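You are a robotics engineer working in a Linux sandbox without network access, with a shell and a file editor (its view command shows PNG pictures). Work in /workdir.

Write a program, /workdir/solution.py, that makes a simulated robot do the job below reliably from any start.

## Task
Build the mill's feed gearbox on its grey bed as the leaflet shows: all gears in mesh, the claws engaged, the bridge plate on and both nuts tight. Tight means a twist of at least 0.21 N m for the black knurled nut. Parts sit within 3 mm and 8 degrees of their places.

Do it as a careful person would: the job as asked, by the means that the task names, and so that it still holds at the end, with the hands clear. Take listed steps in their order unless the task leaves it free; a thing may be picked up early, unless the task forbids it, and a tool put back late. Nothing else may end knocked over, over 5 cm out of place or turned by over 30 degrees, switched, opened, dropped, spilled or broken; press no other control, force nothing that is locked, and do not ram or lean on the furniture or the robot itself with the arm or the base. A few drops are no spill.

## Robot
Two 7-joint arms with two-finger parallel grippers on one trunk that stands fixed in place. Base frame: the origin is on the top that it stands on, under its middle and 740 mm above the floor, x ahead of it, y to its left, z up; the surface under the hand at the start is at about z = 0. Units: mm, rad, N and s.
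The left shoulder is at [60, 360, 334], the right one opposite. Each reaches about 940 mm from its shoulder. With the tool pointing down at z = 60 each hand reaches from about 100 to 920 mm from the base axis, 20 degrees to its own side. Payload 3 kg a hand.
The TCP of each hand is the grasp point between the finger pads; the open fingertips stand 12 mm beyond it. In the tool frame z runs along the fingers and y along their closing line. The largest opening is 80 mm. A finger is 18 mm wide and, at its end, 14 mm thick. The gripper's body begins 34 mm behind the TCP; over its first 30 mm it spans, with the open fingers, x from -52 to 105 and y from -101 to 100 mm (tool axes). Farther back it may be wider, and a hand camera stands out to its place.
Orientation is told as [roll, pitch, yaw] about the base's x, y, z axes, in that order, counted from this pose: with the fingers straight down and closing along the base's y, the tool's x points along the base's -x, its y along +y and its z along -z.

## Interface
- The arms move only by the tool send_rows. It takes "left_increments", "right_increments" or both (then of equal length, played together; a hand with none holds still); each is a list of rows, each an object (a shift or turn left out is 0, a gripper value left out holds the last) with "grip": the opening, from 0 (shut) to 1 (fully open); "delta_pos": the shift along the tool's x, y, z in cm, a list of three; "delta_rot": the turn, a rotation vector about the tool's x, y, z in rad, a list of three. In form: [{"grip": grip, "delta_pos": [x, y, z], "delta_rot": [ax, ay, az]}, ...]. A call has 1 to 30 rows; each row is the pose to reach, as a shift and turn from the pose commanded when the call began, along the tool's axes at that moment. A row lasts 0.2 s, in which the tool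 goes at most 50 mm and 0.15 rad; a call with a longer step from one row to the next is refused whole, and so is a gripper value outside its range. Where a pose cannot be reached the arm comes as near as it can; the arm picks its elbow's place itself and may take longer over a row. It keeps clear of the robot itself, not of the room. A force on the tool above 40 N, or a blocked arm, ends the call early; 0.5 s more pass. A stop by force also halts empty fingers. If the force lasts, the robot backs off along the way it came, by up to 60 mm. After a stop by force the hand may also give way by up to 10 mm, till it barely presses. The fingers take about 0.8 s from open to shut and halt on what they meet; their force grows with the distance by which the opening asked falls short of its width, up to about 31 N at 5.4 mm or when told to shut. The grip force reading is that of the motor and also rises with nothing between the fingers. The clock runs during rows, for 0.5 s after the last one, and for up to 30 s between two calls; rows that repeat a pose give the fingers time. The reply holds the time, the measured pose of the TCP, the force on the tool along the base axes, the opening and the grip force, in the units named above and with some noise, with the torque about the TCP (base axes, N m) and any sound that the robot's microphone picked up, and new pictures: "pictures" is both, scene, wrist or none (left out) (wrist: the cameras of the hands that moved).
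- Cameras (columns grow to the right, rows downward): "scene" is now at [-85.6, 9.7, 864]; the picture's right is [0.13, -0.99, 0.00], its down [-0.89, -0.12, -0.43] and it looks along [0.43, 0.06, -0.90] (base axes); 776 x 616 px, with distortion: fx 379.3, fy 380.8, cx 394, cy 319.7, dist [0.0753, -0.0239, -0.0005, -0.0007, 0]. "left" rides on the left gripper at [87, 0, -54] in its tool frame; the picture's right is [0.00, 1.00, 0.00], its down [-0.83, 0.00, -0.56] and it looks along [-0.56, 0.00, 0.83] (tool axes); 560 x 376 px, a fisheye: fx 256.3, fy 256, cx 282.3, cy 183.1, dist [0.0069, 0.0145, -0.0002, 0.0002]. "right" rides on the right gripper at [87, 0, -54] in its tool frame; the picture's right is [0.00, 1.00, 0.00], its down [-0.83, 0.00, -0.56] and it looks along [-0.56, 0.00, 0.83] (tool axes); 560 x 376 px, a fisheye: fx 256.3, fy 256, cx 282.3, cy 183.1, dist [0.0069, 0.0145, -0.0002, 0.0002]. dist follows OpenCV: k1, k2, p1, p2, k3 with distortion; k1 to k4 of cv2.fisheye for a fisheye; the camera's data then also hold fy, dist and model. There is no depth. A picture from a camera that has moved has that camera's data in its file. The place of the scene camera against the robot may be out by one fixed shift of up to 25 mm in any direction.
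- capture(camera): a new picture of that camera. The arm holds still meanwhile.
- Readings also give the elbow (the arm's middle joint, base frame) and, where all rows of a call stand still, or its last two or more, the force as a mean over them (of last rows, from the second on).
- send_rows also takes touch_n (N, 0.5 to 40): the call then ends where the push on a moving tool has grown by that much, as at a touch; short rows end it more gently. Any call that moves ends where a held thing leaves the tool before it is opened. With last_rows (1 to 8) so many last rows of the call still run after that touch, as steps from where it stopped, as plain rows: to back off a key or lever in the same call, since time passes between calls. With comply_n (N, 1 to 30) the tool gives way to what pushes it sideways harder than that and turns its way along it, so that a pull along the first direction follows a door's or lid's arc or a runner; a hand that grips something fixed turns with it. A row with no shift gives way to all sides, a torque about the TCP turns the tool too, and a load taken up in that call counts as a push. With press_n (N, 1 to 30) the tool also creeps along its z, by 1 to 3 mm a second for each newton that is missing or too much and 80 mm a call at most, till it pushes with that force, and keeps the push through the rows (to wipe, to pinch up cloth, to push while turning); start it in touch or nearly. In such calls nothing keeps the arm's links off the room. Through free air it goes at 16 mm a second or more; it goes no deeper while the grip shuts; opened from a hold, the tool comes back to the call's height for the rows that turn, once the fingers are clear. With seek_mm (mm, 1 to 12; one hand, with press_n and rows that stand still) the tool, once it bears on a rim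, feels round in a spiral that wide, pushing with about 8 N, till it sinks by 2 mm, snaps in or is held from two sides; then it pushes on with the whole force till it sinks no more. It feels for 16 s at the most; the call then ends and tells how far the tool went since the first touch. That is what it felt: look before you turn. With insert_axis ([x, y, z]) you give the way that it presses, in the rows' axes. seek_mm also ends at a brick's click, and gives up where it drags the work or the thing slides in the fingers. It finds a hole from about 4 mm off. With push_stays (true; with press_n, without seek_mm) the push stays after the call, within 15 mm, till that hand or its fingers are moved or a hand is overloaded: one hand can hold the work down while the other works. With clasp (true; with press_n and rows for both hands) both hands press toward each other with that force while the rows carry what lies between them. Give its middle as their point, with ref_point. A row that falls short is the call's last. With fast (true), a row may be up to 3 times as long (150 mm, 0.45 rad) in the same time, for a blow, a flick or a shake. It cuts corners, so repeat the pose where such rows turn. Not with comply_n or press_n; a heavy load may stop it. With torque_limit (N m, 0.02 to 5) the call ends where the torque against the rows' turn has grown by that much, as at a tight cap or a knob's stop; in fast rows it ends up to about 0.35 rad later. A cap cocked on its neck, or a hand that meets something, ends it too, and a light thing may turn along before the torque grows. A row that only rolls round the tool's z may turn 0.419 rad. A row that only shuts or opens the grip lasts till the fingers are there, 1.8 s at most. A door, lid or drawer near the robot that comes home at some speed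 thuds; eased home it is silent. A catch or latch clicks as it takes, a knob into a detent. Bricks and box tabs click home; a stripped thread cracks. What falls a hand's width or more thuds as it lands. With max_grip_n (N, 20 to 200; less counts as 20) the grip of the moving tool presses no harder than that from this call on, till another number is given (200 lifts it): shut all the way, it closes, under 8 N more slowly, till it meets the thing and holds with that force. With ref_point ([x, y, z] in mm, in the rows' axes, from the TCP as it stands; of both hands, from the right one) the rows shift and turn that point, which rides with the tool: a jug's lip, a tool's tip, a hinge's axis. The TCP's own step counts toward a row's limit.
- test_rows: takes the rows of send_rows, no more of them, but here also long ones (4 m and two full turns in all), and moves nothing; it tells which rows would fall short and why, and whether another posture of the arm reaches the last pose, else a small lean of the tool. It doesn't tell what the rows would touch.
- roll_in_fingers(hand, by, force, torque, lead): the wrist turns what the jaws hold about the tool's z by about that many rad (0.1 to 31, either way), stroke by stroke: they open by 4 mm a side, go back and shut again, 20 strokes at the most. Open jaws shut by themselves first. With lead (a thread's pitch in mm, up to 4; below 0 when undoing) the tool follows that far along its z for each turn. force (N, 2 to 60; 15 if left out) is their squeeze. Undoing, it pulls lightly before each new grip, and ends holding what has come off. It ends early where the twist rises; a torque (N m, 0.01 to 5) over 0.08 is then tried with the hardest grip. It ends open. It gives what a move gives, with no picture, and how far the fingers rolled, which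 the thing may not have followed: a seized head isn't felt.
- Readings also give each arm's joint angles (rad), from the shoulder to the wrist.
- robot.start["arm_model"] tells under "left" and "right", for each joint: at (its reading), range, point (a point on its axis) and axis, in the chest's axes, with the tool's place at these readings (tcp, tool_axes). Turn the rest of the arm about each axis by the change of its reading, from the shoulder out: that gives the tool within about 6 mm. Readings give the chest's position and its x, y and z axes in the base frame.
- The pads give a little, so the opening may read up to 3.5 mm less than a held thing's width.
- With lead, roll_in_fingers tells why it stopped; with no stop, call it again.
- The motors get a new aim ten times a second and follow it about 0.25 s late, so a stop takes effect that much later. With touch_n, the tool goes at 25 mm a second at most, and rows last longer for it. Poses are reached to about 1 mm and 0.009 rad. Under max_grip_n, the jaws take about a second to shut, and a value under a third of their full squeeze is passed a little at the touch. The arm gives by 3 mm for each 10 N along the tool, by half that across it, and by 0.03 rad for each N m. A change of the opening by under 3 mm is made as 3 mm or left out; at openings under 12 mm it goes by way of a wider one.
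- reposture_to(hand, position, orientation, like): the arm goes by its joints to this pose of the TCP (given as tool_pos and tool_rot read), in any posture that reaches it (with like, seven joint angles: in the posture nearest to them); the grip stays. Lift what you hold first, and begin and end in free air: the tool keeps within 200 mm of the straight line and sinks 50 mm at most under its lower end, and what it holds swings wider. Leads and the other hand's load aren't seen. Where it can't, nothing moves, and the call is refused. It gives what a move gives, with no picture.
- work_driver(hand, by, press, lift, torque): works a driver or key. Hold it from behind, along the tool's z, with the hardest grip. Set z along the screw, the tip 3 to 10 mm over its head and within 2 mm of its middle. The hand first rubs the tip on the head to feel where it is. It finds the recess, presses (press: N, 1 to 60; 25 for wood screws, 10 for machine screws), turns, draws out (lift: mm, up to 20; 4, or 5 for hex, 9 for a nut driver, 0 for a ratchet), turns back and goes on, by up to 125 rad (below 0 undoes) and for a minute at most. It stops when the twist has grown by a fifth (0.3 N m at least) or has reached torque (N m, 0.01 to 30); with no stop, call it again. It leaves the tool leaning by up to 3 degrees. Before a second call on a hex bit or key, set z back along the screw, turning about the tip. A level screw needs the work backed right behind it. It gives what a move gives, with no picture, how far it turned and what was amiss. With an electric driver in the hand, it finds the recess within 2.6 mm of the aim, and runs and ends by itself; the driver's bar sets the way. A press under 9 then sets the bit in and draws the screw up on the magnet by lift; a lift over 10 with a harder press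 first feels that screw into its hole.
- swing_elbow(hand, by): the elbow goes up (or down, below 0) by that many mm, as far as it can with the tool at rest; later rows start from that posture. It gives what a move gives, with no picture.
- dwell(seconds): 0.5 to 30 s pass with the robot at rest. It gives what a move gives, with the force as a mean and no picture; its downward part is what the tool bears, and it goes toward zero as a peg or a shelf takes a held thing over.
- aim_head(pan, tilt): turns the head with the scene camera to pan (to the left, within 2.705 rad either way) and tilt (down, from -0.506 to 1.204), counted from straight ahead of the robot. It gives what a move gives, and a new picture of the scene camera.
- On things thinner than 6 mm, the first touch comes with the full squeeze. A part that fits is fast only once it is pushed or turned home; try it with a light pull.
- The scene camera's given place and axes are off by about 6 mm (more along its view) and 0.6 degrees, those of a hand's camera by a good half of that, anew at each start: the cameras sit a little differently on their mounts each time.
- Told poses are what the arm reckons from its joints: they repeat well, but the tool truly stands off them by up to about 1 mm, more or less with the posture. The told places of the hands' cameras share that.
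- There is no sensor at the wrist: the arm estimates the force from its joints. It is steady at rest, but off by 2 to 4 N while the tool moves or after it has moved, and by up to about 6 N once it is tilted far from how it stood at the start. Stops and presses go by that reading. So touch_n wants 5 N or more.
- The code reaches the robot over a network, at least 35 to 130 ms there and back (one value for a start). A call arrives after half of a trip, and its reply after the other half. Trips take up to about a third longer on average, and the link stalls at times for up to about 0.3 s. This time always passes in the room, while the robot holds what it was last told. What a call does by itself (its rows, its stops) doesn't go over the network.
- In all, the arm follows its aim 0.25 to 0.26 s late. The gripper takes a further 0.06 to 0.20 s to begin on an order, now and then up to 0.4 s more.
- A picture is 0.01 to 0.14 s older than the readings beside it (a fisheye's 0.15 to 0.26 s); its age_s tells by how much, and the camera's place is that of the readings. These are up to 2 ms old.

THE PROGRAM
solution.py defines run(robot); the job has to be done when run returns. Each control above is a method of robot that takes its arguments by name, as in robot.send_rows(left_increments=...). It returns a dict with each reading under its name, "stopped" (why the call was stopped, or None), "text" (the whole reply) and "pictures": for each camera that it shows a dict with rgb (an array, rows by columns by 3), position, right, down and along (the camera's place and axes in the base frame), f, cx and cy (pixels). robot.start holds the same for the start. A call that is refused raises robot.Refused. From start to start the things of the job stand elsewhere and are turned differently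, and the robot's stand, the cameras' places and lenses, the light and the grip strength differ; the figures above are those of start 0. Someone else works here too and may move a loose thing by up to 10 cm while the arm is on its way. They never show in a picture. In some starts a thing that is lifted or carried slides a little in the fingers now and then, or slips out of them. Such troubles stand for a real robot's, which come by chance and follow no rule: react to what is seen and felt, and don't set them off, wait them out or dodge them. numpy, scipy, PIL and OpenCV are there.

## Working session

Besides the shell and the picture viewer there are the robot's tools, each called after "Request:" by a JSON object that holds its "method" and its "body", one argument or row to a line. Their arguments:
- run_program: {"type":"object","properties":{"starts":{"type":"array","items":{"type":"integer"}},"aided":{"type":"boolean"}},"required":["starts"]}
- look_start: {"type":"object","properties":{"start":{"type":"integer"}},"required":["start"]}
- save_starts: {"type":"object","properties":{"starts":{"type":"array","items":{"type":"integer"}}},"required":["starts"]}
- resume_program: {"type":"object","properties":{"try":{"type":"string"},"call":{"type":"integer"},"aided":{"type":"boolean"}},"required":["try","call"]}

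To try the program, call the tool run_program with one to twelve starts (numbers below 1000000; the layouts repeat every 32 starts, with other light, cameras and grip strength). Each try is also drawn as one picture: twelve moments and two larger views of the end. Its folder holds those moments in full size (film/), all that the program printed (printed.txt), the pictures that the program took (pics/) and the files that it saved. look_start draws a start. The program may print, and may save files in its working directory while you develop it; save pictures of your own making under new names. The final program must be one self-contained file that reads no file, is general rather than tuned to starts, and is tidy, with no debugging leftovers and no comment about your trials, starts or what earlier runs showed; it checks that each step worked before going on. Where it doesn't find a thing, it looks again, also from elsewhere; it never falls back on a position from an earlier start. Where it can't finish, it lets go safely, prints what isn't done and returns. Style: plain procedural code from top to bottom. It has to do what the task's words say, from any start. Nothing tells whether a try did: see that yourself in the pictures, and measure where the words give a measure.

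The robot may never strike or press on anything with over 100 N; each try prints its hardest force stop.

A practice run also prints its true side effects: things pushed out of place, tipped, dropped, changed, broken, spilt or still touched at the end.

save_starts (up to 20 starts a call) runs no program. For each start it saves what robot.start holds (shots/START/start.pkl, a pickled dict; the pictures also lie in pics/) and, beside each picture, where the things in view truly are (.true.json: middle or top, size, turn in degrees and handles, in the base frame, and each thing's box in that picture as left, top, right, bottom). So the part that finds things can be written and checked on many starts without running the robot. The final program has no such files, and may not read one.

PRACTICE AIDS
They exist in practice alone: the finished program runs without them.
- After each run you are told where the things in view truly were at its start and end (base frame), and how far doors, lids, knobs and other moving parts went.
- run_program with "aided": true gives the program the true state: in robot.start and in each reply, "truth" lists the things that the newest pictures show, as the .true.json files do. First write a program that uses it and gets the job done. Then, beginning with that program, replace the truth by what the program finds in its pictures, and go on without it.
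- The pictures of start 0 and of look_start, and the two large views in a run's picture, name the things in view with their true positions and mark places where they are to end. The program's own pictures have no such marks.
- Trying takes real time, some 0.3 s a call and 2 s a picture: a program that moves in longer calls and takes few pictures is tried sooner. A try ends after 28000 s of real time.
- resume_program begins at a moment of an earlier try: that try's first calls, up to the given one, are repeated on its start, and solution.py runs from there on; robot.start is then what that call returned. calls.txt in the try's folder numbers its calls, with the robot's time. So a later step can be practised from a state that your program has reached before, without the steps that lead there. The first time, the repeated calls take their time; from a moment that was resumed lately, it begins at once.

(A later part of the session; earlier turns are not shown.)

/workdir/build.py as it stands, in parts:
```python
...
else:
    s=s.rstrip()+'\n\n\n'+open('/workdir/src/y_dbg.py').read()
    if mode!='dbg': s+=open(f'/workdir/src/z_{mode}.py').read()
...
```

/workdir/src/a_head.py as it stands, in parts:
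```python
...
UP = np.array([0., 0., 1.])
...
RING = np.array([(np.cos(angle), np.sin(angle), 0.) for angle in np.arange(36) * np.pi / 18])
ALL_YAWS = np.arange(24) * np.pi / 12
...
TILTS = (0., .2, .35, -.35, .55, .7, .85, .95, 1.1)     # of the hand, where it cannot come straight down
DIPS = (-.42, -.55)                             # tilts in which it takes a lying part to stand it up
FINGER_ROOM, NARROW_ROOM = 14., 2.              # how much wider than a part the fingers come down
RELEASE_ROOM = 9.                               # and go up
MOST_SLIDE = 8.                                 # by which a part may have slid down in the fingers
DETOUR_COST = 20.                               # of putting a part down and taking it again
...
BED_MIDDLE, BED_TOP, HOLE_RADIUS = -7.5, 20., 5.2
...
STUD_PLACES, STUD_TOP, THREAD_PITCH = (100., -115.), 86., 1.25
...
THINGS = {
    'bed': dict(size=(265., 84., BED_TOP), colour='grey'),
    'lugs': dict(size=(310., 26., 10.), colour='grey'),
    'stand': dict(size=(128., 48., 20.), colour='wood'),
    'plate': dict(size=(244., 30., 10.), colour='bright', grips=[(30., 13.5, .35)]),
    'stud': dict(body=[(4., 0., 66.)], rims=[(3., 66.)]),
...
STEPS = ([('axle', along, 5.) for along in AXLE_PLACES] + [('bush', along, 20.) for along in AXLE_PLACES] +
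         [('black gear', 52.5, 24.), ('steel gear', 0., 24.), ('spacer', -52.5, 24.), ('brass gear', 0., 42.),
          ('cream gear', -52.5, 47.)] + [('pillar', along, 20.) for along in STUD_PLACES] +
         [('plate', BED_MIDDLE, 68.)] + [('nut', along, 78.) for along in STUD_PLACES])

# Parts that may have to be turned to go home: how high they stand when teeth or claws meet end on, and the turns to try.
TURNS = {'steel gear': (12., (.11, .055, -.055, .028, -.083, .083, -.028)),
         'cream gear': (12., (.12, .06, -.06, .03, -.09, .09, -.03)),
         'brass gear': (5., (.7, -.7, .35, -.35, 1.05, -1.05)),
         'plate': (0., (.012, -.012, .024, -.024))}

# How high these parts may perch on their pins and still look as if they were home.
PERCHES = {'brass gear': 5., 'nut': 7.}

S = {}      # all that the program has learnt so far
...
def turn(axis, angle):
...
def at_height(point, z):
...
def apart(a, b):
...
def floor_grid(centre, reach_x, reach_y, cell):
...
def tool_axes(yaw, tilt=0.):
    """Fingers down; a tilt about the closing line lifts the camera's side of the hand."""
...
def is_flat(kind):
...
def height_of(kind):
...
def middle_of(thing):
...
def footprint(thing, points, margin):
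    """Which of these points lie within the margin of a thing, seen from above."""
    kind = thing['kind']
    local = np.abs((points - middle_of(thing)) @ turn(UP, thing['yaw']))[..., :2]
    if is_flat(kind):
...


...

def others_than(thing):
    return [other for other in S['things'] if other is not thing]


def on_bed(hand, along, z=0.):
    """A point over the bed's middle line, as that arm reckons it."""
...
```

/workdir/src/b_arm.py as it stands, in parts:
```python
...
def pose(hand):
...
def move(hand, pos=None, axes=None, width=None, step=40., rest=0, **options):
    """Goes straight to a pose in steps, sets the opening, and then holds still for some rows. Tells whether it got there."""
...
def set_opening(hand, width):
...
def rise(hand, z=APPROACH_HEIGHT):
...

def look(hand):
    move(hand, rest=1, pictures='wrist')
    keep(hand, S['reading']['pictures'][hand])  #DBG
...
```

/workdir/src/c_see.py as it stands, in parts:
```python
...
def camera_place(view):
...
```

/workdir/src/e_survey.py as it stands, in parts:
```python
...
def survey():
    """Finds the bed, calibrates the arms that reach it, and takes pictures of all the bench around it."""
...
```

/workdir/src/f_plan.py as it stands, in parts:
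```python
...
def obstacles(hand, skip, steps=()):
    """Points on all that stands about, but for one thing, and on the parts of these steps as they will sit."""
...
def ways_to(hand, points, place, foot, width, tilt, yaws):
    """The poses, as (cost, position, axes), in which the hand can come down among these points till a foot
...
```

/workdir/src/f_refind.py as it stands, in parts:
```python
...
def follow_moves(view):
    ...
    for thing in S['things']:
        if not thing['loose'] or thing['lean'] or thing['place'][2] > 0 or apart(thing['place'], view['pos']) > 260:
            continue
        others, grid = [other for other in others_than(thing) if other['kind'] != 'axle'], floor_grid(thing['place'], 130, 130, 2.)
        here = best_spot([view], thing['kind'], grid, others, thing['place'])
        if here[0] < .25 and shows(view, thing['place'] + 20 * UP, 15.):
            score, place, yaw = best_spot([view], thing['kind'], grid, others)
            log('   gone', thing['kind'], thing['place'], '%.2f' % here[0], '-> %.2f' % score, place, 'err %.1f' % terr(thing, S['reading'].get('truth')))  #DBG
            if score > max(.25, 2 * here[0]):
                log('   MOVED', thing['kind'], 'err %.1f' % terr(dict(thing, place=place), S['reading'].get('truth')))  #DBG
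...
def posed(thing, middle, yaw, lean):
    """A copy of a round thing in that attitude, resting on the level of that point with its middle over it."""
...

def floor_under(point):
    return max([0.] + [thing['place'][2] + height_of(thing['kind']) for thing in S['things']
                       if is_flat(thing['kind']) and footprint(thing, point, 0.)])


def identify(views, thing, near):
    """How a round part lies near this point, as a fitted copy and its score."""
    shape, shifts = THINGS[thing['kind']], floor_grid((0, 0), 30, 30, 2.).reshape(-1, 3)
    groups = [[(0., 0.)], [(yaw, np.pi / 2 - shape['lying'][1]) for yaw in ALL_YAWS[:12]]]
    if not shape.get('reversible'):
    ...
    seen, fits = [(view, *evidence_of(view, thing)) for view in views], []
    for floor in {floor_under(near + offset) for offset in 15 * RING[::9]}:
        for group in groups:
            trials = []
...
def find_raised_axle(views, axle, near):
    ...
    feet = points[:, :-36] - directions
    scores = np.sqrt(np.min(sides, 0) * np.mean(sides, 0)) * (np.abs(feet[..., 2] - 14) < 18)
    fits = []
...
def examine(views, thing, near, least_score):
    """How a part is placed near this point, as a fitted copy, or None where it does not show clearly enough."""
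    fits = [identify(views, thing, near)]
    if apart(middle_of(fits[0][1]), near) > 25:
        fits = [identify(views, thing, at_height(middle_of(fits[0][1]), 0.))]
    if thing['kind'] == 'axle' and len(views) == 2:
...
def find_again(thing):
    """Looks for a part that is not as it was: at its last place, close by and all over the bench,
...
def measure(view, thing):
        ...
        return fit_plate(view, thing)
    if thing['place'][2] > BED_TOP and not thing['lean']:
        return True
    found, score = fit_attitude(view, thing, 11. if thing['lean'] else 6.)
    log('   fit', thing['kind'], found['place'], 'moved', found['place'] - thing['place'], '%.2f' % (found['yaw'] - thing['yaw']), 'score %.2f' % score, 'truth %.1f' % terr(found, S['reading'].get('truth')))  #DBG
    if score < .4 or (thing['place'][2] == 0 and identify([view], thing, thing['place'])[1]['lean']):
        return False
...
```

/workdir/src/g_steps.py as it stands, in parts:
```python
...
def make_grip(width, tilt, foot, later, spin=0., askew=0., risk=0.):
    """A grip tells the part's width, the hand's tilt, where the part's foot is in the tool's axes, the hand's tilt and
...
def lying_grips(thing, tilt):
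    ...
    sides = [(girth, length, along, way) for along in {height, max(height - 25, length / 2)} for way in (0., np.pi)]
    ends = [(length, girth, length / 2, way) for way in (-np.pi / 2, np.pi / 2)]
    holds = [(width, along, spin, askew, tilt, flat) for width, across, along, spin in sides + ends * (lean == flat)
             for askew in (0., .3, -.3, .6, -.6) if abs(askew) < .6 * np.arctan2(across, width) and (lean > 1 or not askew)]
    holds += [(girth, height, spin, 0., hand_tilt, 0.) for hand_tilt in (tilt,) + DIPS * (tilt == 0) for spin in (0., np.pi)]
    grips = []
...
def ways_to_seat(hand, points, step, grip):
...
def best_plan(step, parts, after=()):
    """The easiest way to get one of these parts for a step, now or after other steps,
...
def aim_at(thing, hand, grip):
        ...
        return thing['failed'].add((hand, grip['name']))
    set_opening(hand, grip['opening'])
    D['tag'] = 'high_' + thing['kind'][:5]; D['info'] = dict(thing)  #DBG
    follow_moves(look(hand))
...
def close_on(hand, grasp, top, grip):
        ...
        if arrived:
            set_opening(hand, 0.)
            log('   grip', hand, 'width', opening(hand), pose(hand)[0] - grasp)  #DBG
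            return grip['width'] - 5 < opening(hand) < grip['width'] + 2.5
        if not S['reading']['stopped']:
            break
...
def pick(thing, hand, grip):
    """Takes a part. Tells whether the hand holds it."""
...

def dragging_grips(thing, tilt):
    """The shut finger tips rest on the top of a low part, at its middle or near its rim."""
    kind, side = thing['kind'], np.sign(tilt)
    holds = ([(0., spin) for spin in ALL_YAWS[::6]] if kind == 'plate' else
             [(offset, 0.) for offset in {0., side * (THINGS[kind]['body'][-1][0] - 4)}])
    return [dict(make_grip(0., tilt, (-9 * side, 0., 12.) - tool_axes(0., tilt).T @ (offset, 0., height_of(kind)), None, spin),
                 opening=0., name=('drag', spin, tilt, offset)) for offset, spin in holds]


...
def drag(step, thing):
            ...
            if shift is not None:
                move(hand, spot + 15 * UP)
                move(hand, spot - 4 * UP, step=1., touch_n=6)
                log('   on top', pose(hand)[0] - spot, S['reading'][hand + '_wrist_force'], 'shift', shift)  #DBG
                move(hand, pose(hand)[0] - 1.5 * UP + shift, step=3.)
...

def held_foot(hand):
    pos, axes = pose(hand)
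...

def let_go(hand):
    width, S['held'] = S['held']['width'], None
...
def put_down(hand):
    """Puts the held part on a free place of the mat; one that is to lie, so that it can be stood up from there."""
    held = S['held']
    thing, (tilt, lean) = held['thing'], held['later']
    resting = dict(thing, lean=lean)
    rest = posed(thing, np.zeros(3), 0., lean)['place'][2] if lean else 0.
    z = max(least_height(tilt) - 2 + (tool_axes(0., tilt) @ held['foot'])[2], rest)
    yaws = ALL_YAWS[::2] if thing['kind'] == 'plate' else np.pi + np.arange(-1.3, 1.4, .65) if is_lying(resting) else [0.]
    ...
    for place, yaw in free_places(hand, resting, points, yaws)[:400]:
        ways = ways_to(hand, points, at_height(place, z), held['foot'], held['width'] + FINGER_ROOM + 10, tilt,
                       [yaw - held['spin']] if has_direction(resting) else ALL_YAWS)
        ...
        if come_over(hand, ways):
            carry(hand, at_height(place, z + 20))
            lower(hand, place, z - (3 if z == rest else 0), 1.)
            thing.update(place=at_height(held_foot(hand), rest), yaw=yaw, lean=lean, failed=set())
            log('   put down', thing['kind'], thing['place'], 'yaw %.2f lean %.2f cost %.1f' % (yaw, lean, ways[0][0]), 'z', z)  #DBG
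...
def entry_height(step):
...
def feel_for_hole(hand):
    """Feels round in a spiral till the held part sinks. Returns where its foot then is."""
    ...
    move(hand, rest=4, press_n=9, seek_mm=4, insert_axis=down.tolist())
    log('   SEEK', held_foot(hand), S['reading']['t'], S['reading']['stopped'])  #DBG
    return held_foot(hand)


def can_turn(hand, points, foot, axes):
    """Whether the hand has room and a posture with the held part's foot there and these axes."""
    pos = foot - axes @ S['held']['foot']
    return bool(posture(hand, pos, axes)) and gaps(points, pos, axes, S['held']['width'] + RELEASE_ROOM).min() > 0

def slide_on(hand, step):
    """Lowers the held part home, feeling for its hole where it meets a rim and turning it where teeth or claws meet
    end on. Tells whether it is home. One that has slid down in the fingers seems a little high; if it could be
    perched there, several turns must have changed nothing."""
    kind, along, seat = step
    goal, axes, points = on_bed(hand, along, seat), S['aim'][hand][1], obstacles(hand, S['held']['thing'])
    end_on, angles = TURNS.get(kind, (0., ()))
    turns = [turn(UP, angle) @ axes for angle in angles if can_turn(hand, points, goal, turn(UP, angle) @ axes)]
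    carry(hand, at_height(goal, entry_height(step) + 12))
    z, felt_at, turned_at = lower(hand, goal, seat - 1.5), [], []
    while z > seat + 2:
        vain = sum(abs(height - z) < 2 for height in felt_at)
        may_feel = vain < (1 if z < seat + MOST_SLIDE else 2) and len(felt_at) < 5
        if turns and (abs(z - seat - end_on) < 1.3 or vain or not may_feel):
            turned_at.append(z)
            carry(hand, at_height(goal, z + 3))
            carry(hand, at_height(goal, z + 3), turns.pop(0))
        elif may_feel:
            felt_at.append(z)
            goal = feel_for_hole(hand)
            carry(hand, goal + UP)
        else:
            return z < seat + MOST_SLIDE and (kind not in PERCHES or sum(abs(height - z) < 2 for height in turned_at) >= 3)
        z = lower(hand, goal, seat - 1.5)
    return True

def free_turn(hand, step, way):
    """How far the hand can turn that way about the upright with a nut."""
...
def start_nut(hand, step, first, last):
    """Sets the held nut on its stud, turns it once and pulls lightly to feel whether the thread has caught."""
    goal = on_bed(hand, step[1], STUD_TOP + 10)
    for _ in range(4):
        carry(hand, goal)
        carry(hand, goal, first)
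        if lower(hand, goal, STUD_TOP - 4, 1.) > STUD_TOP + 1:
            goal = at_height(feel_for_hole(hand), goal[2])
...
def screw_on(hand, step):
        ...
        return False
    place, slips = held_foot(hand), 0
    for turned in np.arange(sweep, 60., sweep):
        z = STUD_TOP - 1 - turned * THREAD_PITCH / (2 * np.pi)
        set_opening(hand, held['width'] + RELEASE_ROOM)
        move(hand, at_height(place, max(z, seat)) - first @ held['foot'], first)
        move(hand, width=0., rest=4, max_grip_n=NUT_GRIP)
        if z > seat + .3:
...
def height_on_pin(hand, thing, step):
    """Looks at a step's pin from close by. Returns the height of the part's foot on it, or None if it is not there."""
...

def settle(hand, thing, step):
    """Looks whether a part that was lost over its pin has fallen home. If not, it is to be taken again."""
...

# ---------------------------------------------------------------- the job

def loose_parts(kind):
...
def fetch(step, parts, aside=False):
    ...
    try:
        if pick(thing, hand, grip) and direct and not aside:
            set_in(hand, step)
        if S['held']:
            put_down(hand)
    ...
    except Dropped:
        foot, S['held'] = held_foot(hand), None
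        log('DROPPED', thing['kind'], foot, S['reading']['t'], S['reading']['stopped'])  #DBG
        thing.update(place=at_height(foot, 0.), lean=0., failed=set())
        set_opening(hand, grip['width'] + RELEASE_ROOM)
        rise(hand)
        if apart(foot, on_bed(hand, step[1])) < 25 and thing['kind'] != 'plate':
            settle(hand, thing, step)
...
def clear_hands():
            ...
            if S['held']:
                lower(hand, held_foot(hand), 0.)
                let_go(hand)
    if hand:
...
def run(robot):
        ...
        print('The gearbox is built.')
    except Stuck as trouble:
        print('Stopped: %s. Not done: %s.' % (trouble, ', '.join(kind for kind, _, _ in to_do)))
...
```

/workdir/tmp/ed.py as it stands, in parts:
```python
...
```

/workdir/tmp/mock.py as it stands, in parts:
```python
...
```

```bash
cd /workdir && cp -r src tmp/src_044 && cat > tmp/e1.py <<'EOF'
exec(open('/workdir/tmp/ed.py').read())
edit('a_head.py',
("MOST_SLIDE = 8.                                 #","MOST_SLIDE = 6.5                                #"),
("""# Parts that may have to be turned to go home: how high they stand when teeth or claws meet end on, and the turns to try.
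TURNS = {'steel gear': (12., (.11, .055, -.055, .028, -.083, .083, -.028)),
         'cream gear': (12., (.12, .06, -.06, .03, -.09, .09, -.03)),
         'brass gear': (5., (.7, -.7, .35, -.35, 1.05, -1.05)),
         'plate': (0., (.012, -.012, .024, -.024))}

# How high these parts may perch on their pins and still look as if they were home.
PERCHES = {'brass gear': 5., 'nut': 7.}
""","""# Parts that may have to be turned to go home: between which heights teeth or claws meet end on, and the turns to try.
TURNS = {'steel gear': (10.7, 13.3, (.11, .055, -.055, .028, -.083, .083, -.028)),
         'cream gear': (10.7, 13.3, (.12, .06, -.06, .03, -.09, .09, -.03)),
         'brass gear': (2., 9.5, (.7, -.7, .35, -.35, 1.05, -1.05)),
         'plate': (0., 0., (.012, -.012, .024, -.024))}
"""))

edit('b_arm.py',
("""def look(hand):
""",'''def place_of(hand, foot):
    """Where a foot is that rides with the hand and is given in the tool's axes."""
    pos, axes = pose(hand)
    return pos + axes @ foot


def carry(hand, foot, place, axes=None, **options):
    axes = S['aim'][hand][1] if axes is None else axes
    return move(hand, place - axes @ foot, axes, **options)


def lower(hand, foot, goal, z, step=2.):
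    """Lowers a foot over the goal till it is at z, or touches twice at one height. Returns its height."""
    touched_at = np.inf
    for _ in range(8):
        aim = max(place_of(hand, foot)[2] - 29 * step, z)
        arrived = carry(hand, foot, at_height(goal, aim), step=step, touch_n=8)
        height = place_of(hand, foot)[2]
        if height < z + 3 and (aim == z or not arrived) or not arrived and touched_at < height + 1.5:
            break
        if not arrived:
            touched_at = height
            carry(hand, foot, at_height(goal, height + 2))
    log('   down' if S['held'] else '   felt', place_of(hand, foot) - at_height(goal, 0), (S['reading']['stopped'] or '')[:18], S['reading'][hand + '_wrist_force'])  #DBG
    return height


def look(hand):
'''))

edit('g_steps.py',
("""    ends = [(length, girth, length / 2, way) for way in (-np.pi / 2, np.pi / 2)]
    holds = [(width, along, spin, askew, tilt, flat) for width, across, along, spin in sides + ends * (lean == flat)
""","""    ends = [(length, girth, length / 2, way) for way in (-np.pi / 2, np.pi / 2) if lean == flat]
    holds = [(width, along, spin, askew, tilt, flat) for width, across, along, spin in sides + ends
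"""),
("for hand_tilt in (tilt,) + DIPS * (tilt == 0) for spin","for hand_tilt in (tilt, *(() if tilt else DIPS)) for spin"),
("    set_opening(hand, grip['opening'])\n    D['tag']","    set_opening(hand, grip['opening'] or 40.)\n    D['tag']"),
("""def dragging_grips(thing, tilt):
""",'''def foot_under_tips(kind, tilt, offset=0.):
    """Where a part's foot is in the tool's axes when the finger tips rest on its top, that far from its middle."""
    return (-9 * np.sign(tilt), 0., 12.) - tool_axes(0., tilt).T @ (offset, 0., height_of(kind))


def dragging_grips(thing, tilt):
'''),
("""    kind, side = thing['kind'], np.sign(tilt)
""","""    kind = thing['kind']
"""),
("{0., side * (THINGS","{0., np.sign(tilt) * (THINGS"),
("""    return [dict(make_grip(0., tilt, (-9 * side, 0., 12.) - tool_axes(0., tilt).T @ (offset, 0., height_of(kind)), None, spin),
                 opening=0., name=('drag', spin, tilt, offset)) for offset, spin in holds]
""","""    return [dict(make_grip(0., tilt, foot_under_tips(kind, tilt, offset), None, spin), opening=0., name=('drag', spin, tilt, offset))
            for offset, spin in holds]
"""),
("""                move(hand, spot + 15 * UP)
                move(hand, spot - 4 * UP, step=1., touch_n=6)
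""","""                set_opening(hand, 0.)
                move(hand, spot + 15 * UP)
                move(hand, spot - 4 * UP, step=1., touch_n=6)
"""),
("""            carry(hand, at_height(place, z + 20))
            lower(hand, place, z - (3 if z == rest else 0), 1.)
            thing.update(place=at_height(held_foot(hand), rest),""",
"""            carry(hand, foot, at_height(place, z + 20))
            lower(hand, foot, place, z - (3 if z == rest else 0), 1.)
            thing.update(place=at_height(place_of(hand, foot), rest),"""),
("    thing, (tilt, lean) = held['thing'], held['later']\n","    thing, foot, (tilt, lean) = held['thing'], held['foot'], held['later']\n"),
("(tool_axes(0., tilt) @ held['foot'])[2]","(tool_axes(0., tilt) @ foot)[2]"),
("at_height(place, z), held['foot'], held['width'] + FINGER_ROOM","at_height(place, z), foot, held['width'] + FINGER_ROOM"),
("""    log('   SEEK', held_foot(hand), S['reading']['t'], S['reading']['stopped'])  #DBG
    return held_foot(hand)
""","""    log('   SEEK', place_of(hand, S['held']['foot']), S['reading']['t'], S['reading']['stopped'])  #DBG
    return place_of(hand, S['held']['foot'])
"""),
('''def can_turn(hand, points, foot, axes):
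    """Whether the hand has room and a posture with the held part's foot there and these axes."""
    pos = foot - axes''','''def can_turn(hand, points, place, axes):
    """Whether the hand has room and a posture with the held part at that place and these axes."""
    pos = place - axes'''),
("""    goal = on_bed(hand, step[1], STUD_TOP + 10)
    for _ in range(4):
        carry(hand, goal)
        carry(hand, goal, first)
        if lower(hand, goal, STUD_TOP - 4, 1.)""","""    goal, foot = on_bed(hand, step[1], STUD_TOP + 10), S['held']['foot']
    for _ in range(4):
        carry(hand, foot, goal)
        carry(hand, foot, goal, first)
        if lower(hand, foot, goal, STUD_TOP - 4, 1.)"""),
("""    held = S['held']
    carry(hand, on_bed(hand, along, STUD_TOP + 10))
""","""    foot = S['held']['foot']
    carry(hand, foot, on_bed(hand, along, STUD_TOP + 10))
"""),
("place, slips = held_foot(hand), 0","place, slips = place_of(hand, foot), 0"),
("""        set_opening(hand, held['width'] + RELEASE_ROOM)
        move(hand, at_height(place, max(z, seat)) - first @ held['foot'], first)
""","""        set_opening(hand, S['held']['width'] + RELEASE_ROOM)
        carry(hand, foot, at_height(place, max(z, seat)), first)
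"""),
("""        if pick(thing, hand, grip) and direct and not aside:
            set_in(hand, step)
""","""        if not pick(thing, hand, grip) and is_on_pin(thing):
            settle(hand, thing, step)
        if S['held'] and direct and not aside:
            set_in(hand, step)
"""),
("foot, S['held'] = held_foot(hand), None","place, S['held'] = place_of(hand, S['held']['foot']), None"),
("log('DROPPED', thing['kind'], foot,","log('DROPPED', thing['kind'], place,"),
("thing.update(place=at_height(foot, 0.), lean=0., failed=set())","thing.update(place=at_height(place, 0.), lean=0., failed=set())"),
("if apart(foot, on_bed(hand, step[1])) < 25","if apart(place, on_bed(hand, step[1])) < 25"),
("                lower(hand, held_foot(hand), 0.)\n","                lower(hand, np.zeros(3), pose(hand)[0], 14.)\n"),
("    except Stuck as trouble:","    except (Stuck, robot.Refused) as trouble:"),
)
between('g_steps.py','def held_foot(hand):','def let_go(hand):','')
between('g_steps.py','def slide_on(hand, step):','def free_turn(','''def slide_on(hand, step):
    """Lowers the held part, feeling for its hole where it meets a rim and turning it where teeth or claws meet end on.
    Tells whether it is far enough on to be let go; one that has slid down in the fingers seems a little high."""
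    kind, along, seat = step
    goal, foot, axes = on_bed(hand, along, seat), S['held']['foot'], S['aim'][hand][1]
    points, (lowest, highest, angles) = obstacles(hand, S['held']['thing']), TURNS.get(kind, (0., 0., ()))
    turns = [turn(UP, angle) @ axes for angle in angles if can_turn(hand, points, goal, turn(UP, angle) @ axes)]
    carry(hand, foot, at_height(goal, entry_height(step) + 12))
    felt_at = []
    while True:
        z = lower(hand, foot, goal, seat - 1.5)
        high, vain = z > seat + MOST_SLIDE, sum(abs(height - z) < 2 for height in felt_at)
        if turns and (lowest < z - seat < highest or high and vain):
            carry(hand, foot, at_height(goal, z + 3))
            carry(hand, foot, at_height(goal, z + 3), turns.pop(0))
        elif high and vain < 2 and len(felt_at) < 4:
            felt_at.append(z)
            goal = feel_for_hole(hand)
            carry(hand, foot, goal + UP)
        else:
            return not high or z < entry_height(step) - 12


''')
between('g_steps.py','def settle(hand, thing, step):','# ---------------------------------------------------------------- the job','''def feel_height(hand, thing, step, likely):
    """Sets the finger tips on a part, astride its pin. Returns the height of its foot, or the likely one where the hand has no room."""
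    kind, along, seat = step
    goal, points = on_bed(hand, along, seat), obstacles(hand, thing)
    width = sum(radius for radius, _ in THINGS[kind]['rims'][-2:])
    for tilt in TILTS:
        foot = foot_under_tips(kind, tilt)
        if come_over(hand, ways_to(hand, points, goal, foot, width, tilt, ALL_YAWS)):
            set_opening(hand, width)
            carry(hand, foot, at_height(goal, min(entry_height(step), place_of(hand, foot)[2])))
            z = lower(hand, foot, goal, seat - 1.5)
            log('   FELT', kind, 'tilt', tilt, '%.1f' % (z - seat), 'likely %.1f' % (likely - seat))  #DBG
            rise(hand)
            return z
    return likely


def note_on_pin(hand, thing, step, z):
    """A part that is not home is to be taken again."""
    _, along, seat = step
    loose = z > seat + 2.5
    thing.update(place=on_bed(hand, along, z if loose else seat), yaw=S['bed'][hand][2], lean=0., loose=loose)


def settle(hand, thing, step):
    """Looks and feels whether a part that was lost over its pin has fallen home."""
    z = height_on_pin(hand, thing, step)
    if z is None:
        find_again(thing)
    else:
        note_on_pin(hand, thing, step, STUD_TOP - 1 if thing['kind'] == 'nut' else feel_height(hand, thing, step, z))


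def set_in(hand, step):
    """Takes the held part to its place, brings it home and lets go; a gear, or a part that seemed high, is then felt
    from above. Where it can't, the part is still held."""
    held, (kind, _, seat) = S['held'], step
    thing = held['thing']
    if not come_over(hand, ways_to_seat(hand, obstacles(hand, thing), step, held)):
        return S['unreached'].add((step, hand, held['later'][0]))
    if D['aided']: D['tag'] = 'held_' + step[0][:5]; D['info'] = dict(S['held']); look(hand); held_error(hand)  #DBG
    if not (screw_on if kind == 'nut' else slide_on)(hand, step):
        return rise(hand)
    z = place_of(hand, held['foot'])[2]
    let_go(hand)
    doubtful = kind not in ('plate', 'nut') and (kind in TURNS or z > seat + 2)
    note_on_pin(hand, thing, step, feel_height(hand, thing, step, z) if doubtful else seat)


''')
edit('a_head.py',("def others_than(thing):",'''def is_on_pin(thing):
    return thing['place'][2] > BED_TOP and not thing['lean'] and not is_flat(thing['kind'])


def others_than(thing):'''))

edit('f_refind.py',
("""        if not thing['loose'] or thing['lean'] or thing['place'][2] > 0 or apart(thing['place'], view['pos']) > 260:
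            continue
""","""        if not thing['loose'] or thing['lean'] or thing['place'][2] > 0 or apart(thing['place'], camera_place(view)[0]) > 270:
            continue
"""),
("if here[0] < .25 and shows(view, thing['place'] + 20 * UP, 15.):","if here[0] < .25 and all(shows(view, thing['place'] + z * UP, 15.) for z in (10., height_of(thing['kind']))):"),
("if score > max(.25, 2 * here[0]):","if score > max(.33, 2 * here[0]):"),
("""def floor_under(point):
    return max([0.] + [thing['place'][2] + height_of(thing['kind']) for thing in S['things']
                       if is_flat(thing['kind']) and footprint(thing, point, 0.)])
""","""def floor_under(points):
    return np.max([(thing['place'][2] + height_of(thing['kind'])) * footprint(thing, points, 0.)
                   for thing in S['things'] if is_flat(thing['kind'])], 0)
"""),
('''def identify(views, thing, near):
    """How a round part lies near this point, as a fitted copy and its score."""
    shape, shifts = THINGS[thing['kind']], floor_grid((0, 0), 30, 30, 2.).reshape(-1, 3)
''','''def identify(views, thing, near, reach):
    """How a round part lies within reach of this point, as a score and a fitted copy."""
    shape, around = THINGS[thing['kind']], floor_grid((0, 0), reach, reach, 2.).reshape(-1, 3)
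'''),
("""    for floor in {floor_under(near + offset) for offset in 15 * RING[::9]}:
        for group""","""    floors = floor_under(near + around)
    for floor in np.unique(floors):
        shifts = around[floors == floor]
        for group"""),
("(np.abs(feet[..., 2] - 14) < 18)","(np.abs(feet[..., 2] - 15) < 17)"),
("fits = [identify(views, thing, near)]","fits = [identify(views, thing, near, 46.)]"),
("fits = [identify(views, thing, at_height(middle_of(fits[0][1]), 0.))]","fits = [identify(views, thing, at_height(middle_of(fits[0][1]), 0.), 20.)]"),
("    if thing['place'][2] > BED_TOP and not thing['lean']:\n","    if is_on_pin(thing):\n"),
("identify([view], thing, thing['place'])[1]","identify([view], thing, thing['place'], 14.)[1]"),
)
edit('y_dbg.py',("held_foot(hand)","place_of(hand,S['held']['foot'])"))
EOF
python3 tmp/e1.py && python3 build.py final && python3 build.py dbg; ls tmp/*.py; cat tmp/lv.py
```

```text
1752 lines
unused: []
1845 lines
tmp/a.py
tmp/ax.py
tmp/ax2.py
tmp/ax3.py
tmp/b.py
tmp/b_arm_numeric.py
tmp/ba.py
tmp/beds.py
tmp/c.py
tmp/cal.py
tmp/cov.py
tmp/det.py
tmp/e1.py
tmp/ed.py
tmp/edge.py
tmp/fm.py
tmp/geo.py
tmp/hm.py
tmp/hm2.py
tmp/ik.py
tmp/ik2.py
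tmp/ik3.py
tmp/lay.py
tmp/lf.py
tmp/lv.py
tmp/mock.py
tmp/o1.py
tmp/p1.py
tmp/p2.py
tmp/seq.py
tmp/st1.py
tmp/st2.py
tmp/stat.py
tmp/sv.py
tmp/t.py
tmp/v1.py
tmp/why.py
tmp/why2.py
import sys,glob,pickle
exec(open('/workdir/solution.py').read())
def lv(f, mount=None):
    d=pickle.load(open(f,'rb')); h=d['hand']
    S.setdefault('mat',{}); S.setdefault('mount',{}); S.setdefault('bed',{})
    S['reading']=d['r']; S['mount'][h]=d['mount'] if mount is None else mount; S['bed'][h]=d['bed']
    v=make_view(h,d['pic'],*d['pose']); v['rgb']=d['pic']['rgb']; v['d']=d
    return v
def crop(v,centre,half=40,k=5,pts=()):
    c=project(v,np.array([centre],float))[0]
    M=np.array([[k,0,k*(half-c[0])],[0,k,k*(half-c[1])]])
    im=cv2.warpAffine(v['rgb'],M,(2*half*k,2*half*k),flags=cv2.INTER_CUBIC)[...,::-1].copy()
    for P in pts:
        for p in project(v,np.array(P,float).reshape(-1,3)):
            q=M@np.r_[p,1]; cv2.circle(im,(int(q[0]*8),int(q[1]*8)),8,(0,0,255),-1,cv2.LINE_AA,3)
    return im
def grid_out(ims,n,f='/workdir/tmp/m.png'):
    ims=list(ims)
    while len(ims)%n: ims.append(ims[0]*0)
    cv2.imwrite(f,np.vstack([np.hstack(ims[i:i+n]) for i in range(0,len(ims),n)]))
```

```bash
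cd /workdir && cat > tmp/e1.py <<'EOF'
exec(open('/workdir/tmp/ed.py').read())
edit('g_steps.py',("at_height(goal, min(entry_height(step), place_of(hand, foot)[2])))","at_height(goal, entry_height(step) + 4))"))
EOF
python3 tmp/e1.py && python3 build.py dbg && cat > tmp/fz.py <<'EOF'
exec(open('/workdir/tmp/mock.py').read())
import glob,re,collections,traceback
rng=np.random.default_rng(int(sys.argv[1]))
F=sorted(glob.glob('/workdir/runs/04[0-9]*/survey.state'))
t0=time.time(); n=0; none=collections.Counter(); tot=collections.Counter()
while time.time()-t0<float(sys.argv[2]):
    f=F[rng.integers(len(F))]; load(f); S['held']=None; S['unreached']=set()
    step=STEPS[rng.integers(len(STEPS))]; th=loose_parts(step[0])[0]; kind=th['kind']
    if kind=='plate': continue
    flat=np.pi/2-THINGS[kind]['lying'][1]
    lean=[flat,flat,np.pi,np.float64(rng.uniform(.2,1.4))][rng.integers(4)]
    if lean==np.pi and THINGS[kind].get('reversible'): continue
    if kind!='axle' and lean not in (flat,np.pi): continue
    th.update(posed(th,at_height(th['place']+rng.normal(0,30,3),0.),np.float64(rng.uniform(0,6.3)),lean))
    if any(footprint(o,middle_of(th),15.) for o in others_than(th) if o['kind']!='axle'): continue
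    try:
        p=best_plan(step,[th]); tot[kind]+=1
        if p is None: none[kind]+=1; print('none',f[14:26],kind,middle_of(th).round(),'%.2f %.2f'%(th['yaw'],lean),flush=True)
    except Exception: traceback.print_exc()
print(tot,none)
EOF
nproc; (python3 tmp/fz.py 1 150 & python3 tmp/fz.py 2 150 & wait) 2>&1 | tail -40
```

```text
1845 lines
2
none 042_start115 axle [ 86. -43.  40.] 4.25 0.43
none 044_start140 bush [518. 292.  10.] 3.87 1.67
none 040_start112 axle [184. 260.   5.] 1.33 1.57
none 040_start108 axle [302. 506.   5.] 3.24 1.57
none 042_start123 brass gear [ 182. -279.   12.] 6.09 3.14
none 040_start112 pillar [325.  12.  10.] 1.89 1.57
none 044_start111 axle [177. 225.   5.] 5.46 1.57
none 044_start140 axle [201. 487.   5.] 0.52 1.57
none 042_start116 bush [131. 220.  10.] 3.93 1.67
none 042_start119 nut [521.  33.  15.] 5.47 1.57
none 042_start115 spacer [ 210. -298.   12.] 3.88 1.57
none 042_start140 axle [200. 503.  37.] 3.56 0.55
none 044_start124 steel gear [ 114. -284.   37.] 3.57 1.57
none 040_start107 nut [496. 180.  15.] 4.26 1.57
Counter({'bush': 37, 'nut': 27, 'cream gear': 16, 'pillar': 15, 'axle': 14, 'brass gear': 11, 'steel gear': 10, 'spacer': 8, 'black gear': 7}) Counter({'axle': 3, 'bush': 2, 'brass gear': 1, 'pillar': 1, 'spacer': 1})
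Counter({'bush': 33, 'nut': 29, 'cream gear': 19, 'steel gear': 15, 'pillar': 13, 'brass gear': 12, 'black gear': 12, 'axle': 7, 'spacer': 5}) Counter({'axle': 3, 'nut': 2, 'steel gear': 1})
```

```bash
cd /workdir && ls runs/04*/v*_close_*.pkl | wc -l; ls runs/03*/v*_close_*.pkl | wc -l; cat tmp/ax3.py | head -40; df -h /workdir | tail -1
```

```text
119
193
__name__='x'
exec(open('/workdir/tmp/ax.py').read())
log=lambda *a:None
sel=[int(a) for a in sys.argv[1:]]
for i,fs in enumerate(pairs()):
    if len(fs)<2 or sel and i not in sel: continue
    views,thing,near,t=setup(fs); t0=time.time()
    f=examine(views,thing,near)
    d=t and apart(t['centre'],near)
    if f is None:
        if t and d<70: print(i,'MISSED d %.0f'%d)
        continue
    e=middle_of(f)-t['centre'] if t else np.ones(3)*99
    if np.abs(e).max()>2 or abs(np.degrees(f['lean'])-t['tilt'])>2: print(i,'d %3.0f'%(d or 0),'lean %.0f'%np.degrees(f['lean']),t and t['tilt'], 'err',e.round(1))
/dev/vda        252G  7.7G   74G  10% /
```

```bash
cd /workdir && cat tmp/ax.py
```

```text
exec(open('/workdir/tmp/lv.py').read())
def pairs(pattern='/workdir/runs/*/*close_axle.pkl'):
    out=[]; last=None
    for f in sorted(glob.glob(pattern)):
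        d=pickle.load(open(f,'rb')); n=int(f.split('/')[-1][1:4])
        key=(f.split('/')[-2],tuple(d['info']['near'].round(1)))
        if last==(key,n-1) and len(out[-1])==1: out[-1].append(f)
        else: out.append([f])
        last=(key,n)
    return out
def setup(fs):
    views=[lv(f) for f in fs]; d=views[0]['d']
    S['things']=d['things']; near=d['info']['near']
    thing=[t for t in S['things'] if t['kind']==d['info']['kind'] and np.allclose(t['place'],d['info']['place'])][0]
    T={}
    for v in views:
        for t in v['d']['truth'] or []:
            if 'axle' in t['name'] and 'stand' not in t['name'] and all(np.linalg.norm(t['centre']-middle_of(o))>6 for o in others_than(thing) if o['kind']=='axle'):
                T[tuple(t['centre'])]=t
    T=sorted(T.values(),key=lambda t:apart(t['centre'],near))
    return views,thing,near,(T[0] if T else None)
if __name__=='__main__':
    for i,fs in enumerate(pairs()):
        views,thing,near,t=setup(fs)
        print(i,fs[0][14:-15],len(fs),near[:2].round(),t and (t['centre'],t['tilt'],round(apart(t['centre'],near))))
```

```bash
cd /workdir && cat > tmp/ex.py <<'EOF'
exec(open('/workdir/tmp/lv.py').read())
log=lambda *a:None
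def pairs(pattern='/workdir/runs/*/*_close_*.pkl'):
    out=[]; last=None
    for f in sorted(glob.glob(pattern)):
        d=pickle.load(open(f,'rb')); n=int(f.split('/')[-1][1:4])
        if not d['truth'] or 'near' not in (d.get('info') or {}): continue
        key=(f.split('/')[-2],tuple(d['info']['near'].round(1)))
        if last==(key,n-1) and len(out[-1])==1: out[-1].append(f)
        else: out.append([f])
        last=(key,n)
    return out
def setup(fs):
    views=[lv(f) for f in fs]; d=views[0]['d']
    S['things']=d['things']; near=d['info']['near']; kind=d['info']['kind']
    thing=[t for t in S['things'] if t['kind']==kind and np.allclose(t['place'],d['info']['place'])][0]
    T={}
    for v in views:
        for t in v['d']['truth'] or []:
            if NM.get(t['name'],t['name'])==kind and all(np.linalg.norm(t['centre']-middle_of(o))>6 for o in others_than(thing) if o['kind']==kind):
                T[tuple(t['centre'])]=t
    T=sorted(T.values(),key=lambda t:apart(t['centre'],near))
    return views,thing,near,(T[0] if T else None)
if __name__=='__main__':
  part,of=int(sys.argv[1]),int(sys.argv[2]); ok=0; tt=[]
  for i,fs in enumerate(pairs()):
    if i%of!=part: continue
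    try: views,thing,near,t=setup(fs)
    except Exception as e: print(i,'setup',e); continue
    t0=time.time()
    f=examine(views,thing,near,.55); lvl=1
    tt.append(time.time()-t0)
    if f is None: f=examine(views,thing,near,.32); lvl=2
    d=t and apart(t['centre'],near); tag=(i,fs[0][14:-15],thing['kind'],len(fs),'lvl',lvl)
    if f is None:
        if t and d<60: print(*tag,'MISSED d %.0f'%d,t['centre'],t['tilt'],flush=True)
        else: ok+=1
        continue
    e=middle_of(f)-t['centre'] if t else np.ones(3)*99
    dl=t and min(abs(np.degrees(f['lean'])-t['tilt']),abs(180-np.degrees(f['lean'])-t['tilt']) if THINGS[f['kind']].get('reversible') else 99)
    if np.abs(e).max()>3 or dl>4: print(*tag,'d %3.0f'%(d or 0),'lean %.0f'%np.degrees(f['lean']),t and t['tilt'], 'err',e.round(1),middle_of(f).round(),flush=True)
    else:
        ok+=1
        if lvl==2: print(*tag,'ok at 2')
  print('ok',ok,'time',np.mean(tt),np.max(tt))
EOF
export OMP_NUM_THREADS=1; (python3 tmp/ex.py 0 2 > tmp/ex0.txt & python3 tmp/ex.py 1 2 > tmp/ex1.txt & wait); cat tmp/ex0.txt tmp/ex1.txt | sort -n
```

```text
ok 63 time 0.9252626538276673 1.875511646270752
ok 63 time 0.9833793791034554 2.122222661972046
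8 034_start73/v032 axle 2 lvl 1 d   2 lean 0 5 err [-3.4  0.7  0. ] [202. 206.  44.]
10 034_start73/v037 axle 2 lvl 2 d 412 lean 30 5 err [384.8  25.6  14.8] [590. 231.  59.]
13 034_start73/v056 axle 2 lvl 1 d  62 lean 0 5 err [-3.6  1.9  0. ] [201. 207.  44.]
14 034_start73/v058 axle 2 lvl 1 d  40 lean 0 5 err [-3.1  1.1  0. ] [202. 206.  44.]
16 034_start73/v075 axle 2 lvl 1 d  62 lean 0 5 err [-3.   1.8  0. ] [202. 207.  44.]
17 034_start73/v077 axle 2 lvl 1 d  40 lean 0 5 err [-3.2  1.4  0. ] [202. 206.  44.]
19 034_start74/v036 axle 2 lvl 2 d  63 lean 31 0 err [-18.5 -26.8 -21.1] [217. 114.  23.]
21 034_start74/v040 axle 2 lvl 2 d 513 lean 30 0 err [ 341.6 -379.4   22.6] [ 577. -238.   67.]
23 034_start74/v058 axle 2 lvl 2 d  63 lean 31 0 err [-18.4 -27.5 -20.5] [217. 113.  24.]
26 034_start74/v078 axle 2 lvl 2 d  63 lean 31 0 err [-16.7 -27.4 -21.2] [218. 114.  23.]
34 035_start75/v061 axle 1 lvl 2 MISSED d 53 [245.0, 306.0, 58.0] 0
37 035_start75/v079 axle 1 lvl 2 MISSED d 53 [245.0, 306.0, 58.0] 0
39 035_start76/v039 axle 2 lvl 2 d 205 lean 0 0 err [ -11.5 -207.9    0. ] [247. 383.  58.]
41 035_start76/v057 axle 2 lvl 2 d 477 lean 41 0 err [  14.  -475.9  -32.7] [273. 115.  25.]
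43 035_start76/v061 axle 2 lvl 2 d  52 lean 0 1 err [  0.4   0.4 -14. ] [259. 591.  44.]
44 035_start76/v077 axle 2 lvl 2 d 477 lean 41 0 err [  13.6 -476.   -33.2] [273. 115.  25.]
46 035_start76/v081 axle 2 lvl 2 d  50 lean 79 0 err [-27.1 -25.  -43.2] [232. 566.  15.]
70 039_start79/v032 axle 2 lvl 1 d   4 lean 0 8 err [3.4 3.6 0. ] [238. 221.  44.]
71 039_start79/v036 axle 2 lvl 2 d  90 lean 90 90 err [107.2 -26.2   0. ] [261. 229.   5.]
76 039_start79/v056 axle 1 lvl 2 d 385 lean 0 26 err [350.1 -63.1 -10. ] [592. 242.  38.]
77 039_start79/v057 axle 2 lvl 2 d 170 lean 58 26 err [  22.5 -125.2  -13.3] [264. 180.  35.]
99 040_start100/v057_ cream gear 2 lvl 1 d  84 lean 0 0 err [-5.5  2.5  0.5] [ 123. -246.   10.]
100 040_start101/v036 axle 2 lvl 1 d   3 lean 0 7 err [4.8 0.6 0. ] [283. 204.  44.]
102 040_start101/v050 axle 2 lvl 2 ok at 2
103 040_start101/v054 axle 2 lvl 2 ok at 2
104 040_start101/v056 axle 1 lvl 2 d 479 lean 90 90 err [438.3 174.4 -20. ] [698. 121.   5.]
105 040_start101/v057 axle 2 lvl 2 d 143 lean 37 90 err [  3.1 166.4  15.8] [263. 113.  41.]
107 040_start101/v075 axle 2 lvl 2 ok at 2
110 040_start101/v095 axle 2 lvl 2 ok at 2
111 040_start101/v097 axle 2 lvl 2 d 198 lean 51 90 err [ -0.5 149.2   6.3] [260.  96.  31.]
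112 040_start104/v06 nut 2 lvl 2 d   1 lean 0 0 err [ 2.8 -5.8 -0.5] [98.  3.  8.]
113 040_start104/v06 nut 2 lvl 2 d   1 lean 0 0 err [-2.9 -4.9 -0.5] [92.  4.  8.]
114 040_start104/v06 nut 2 lvl 2 d 181 lean 90 0 err [180.5  83.9   5.6] [275.  93.  15.]
115 040_start104/v08 nut 2 lvl 2 d   1 lean 0 0 err [ 1.1 -4.4 -0.5] [96.  5.  8.]
118 040_start104/v10 nut 2 lvl 2 d   1 lean 0 0 err [-4.1 -7.2 -0.5] [91.  2.  8.]
146 042_start122/v036 axle 2 lvl 1 d  62 lean 90 90 err [3.2 0.1 0. ] [392. 167.   5.]
156 044_start124/v040 axle 2 lvl 1 d   5 lean 0 7 err [-2.9 -3.2  0. ] [162.  79.  44.]
```

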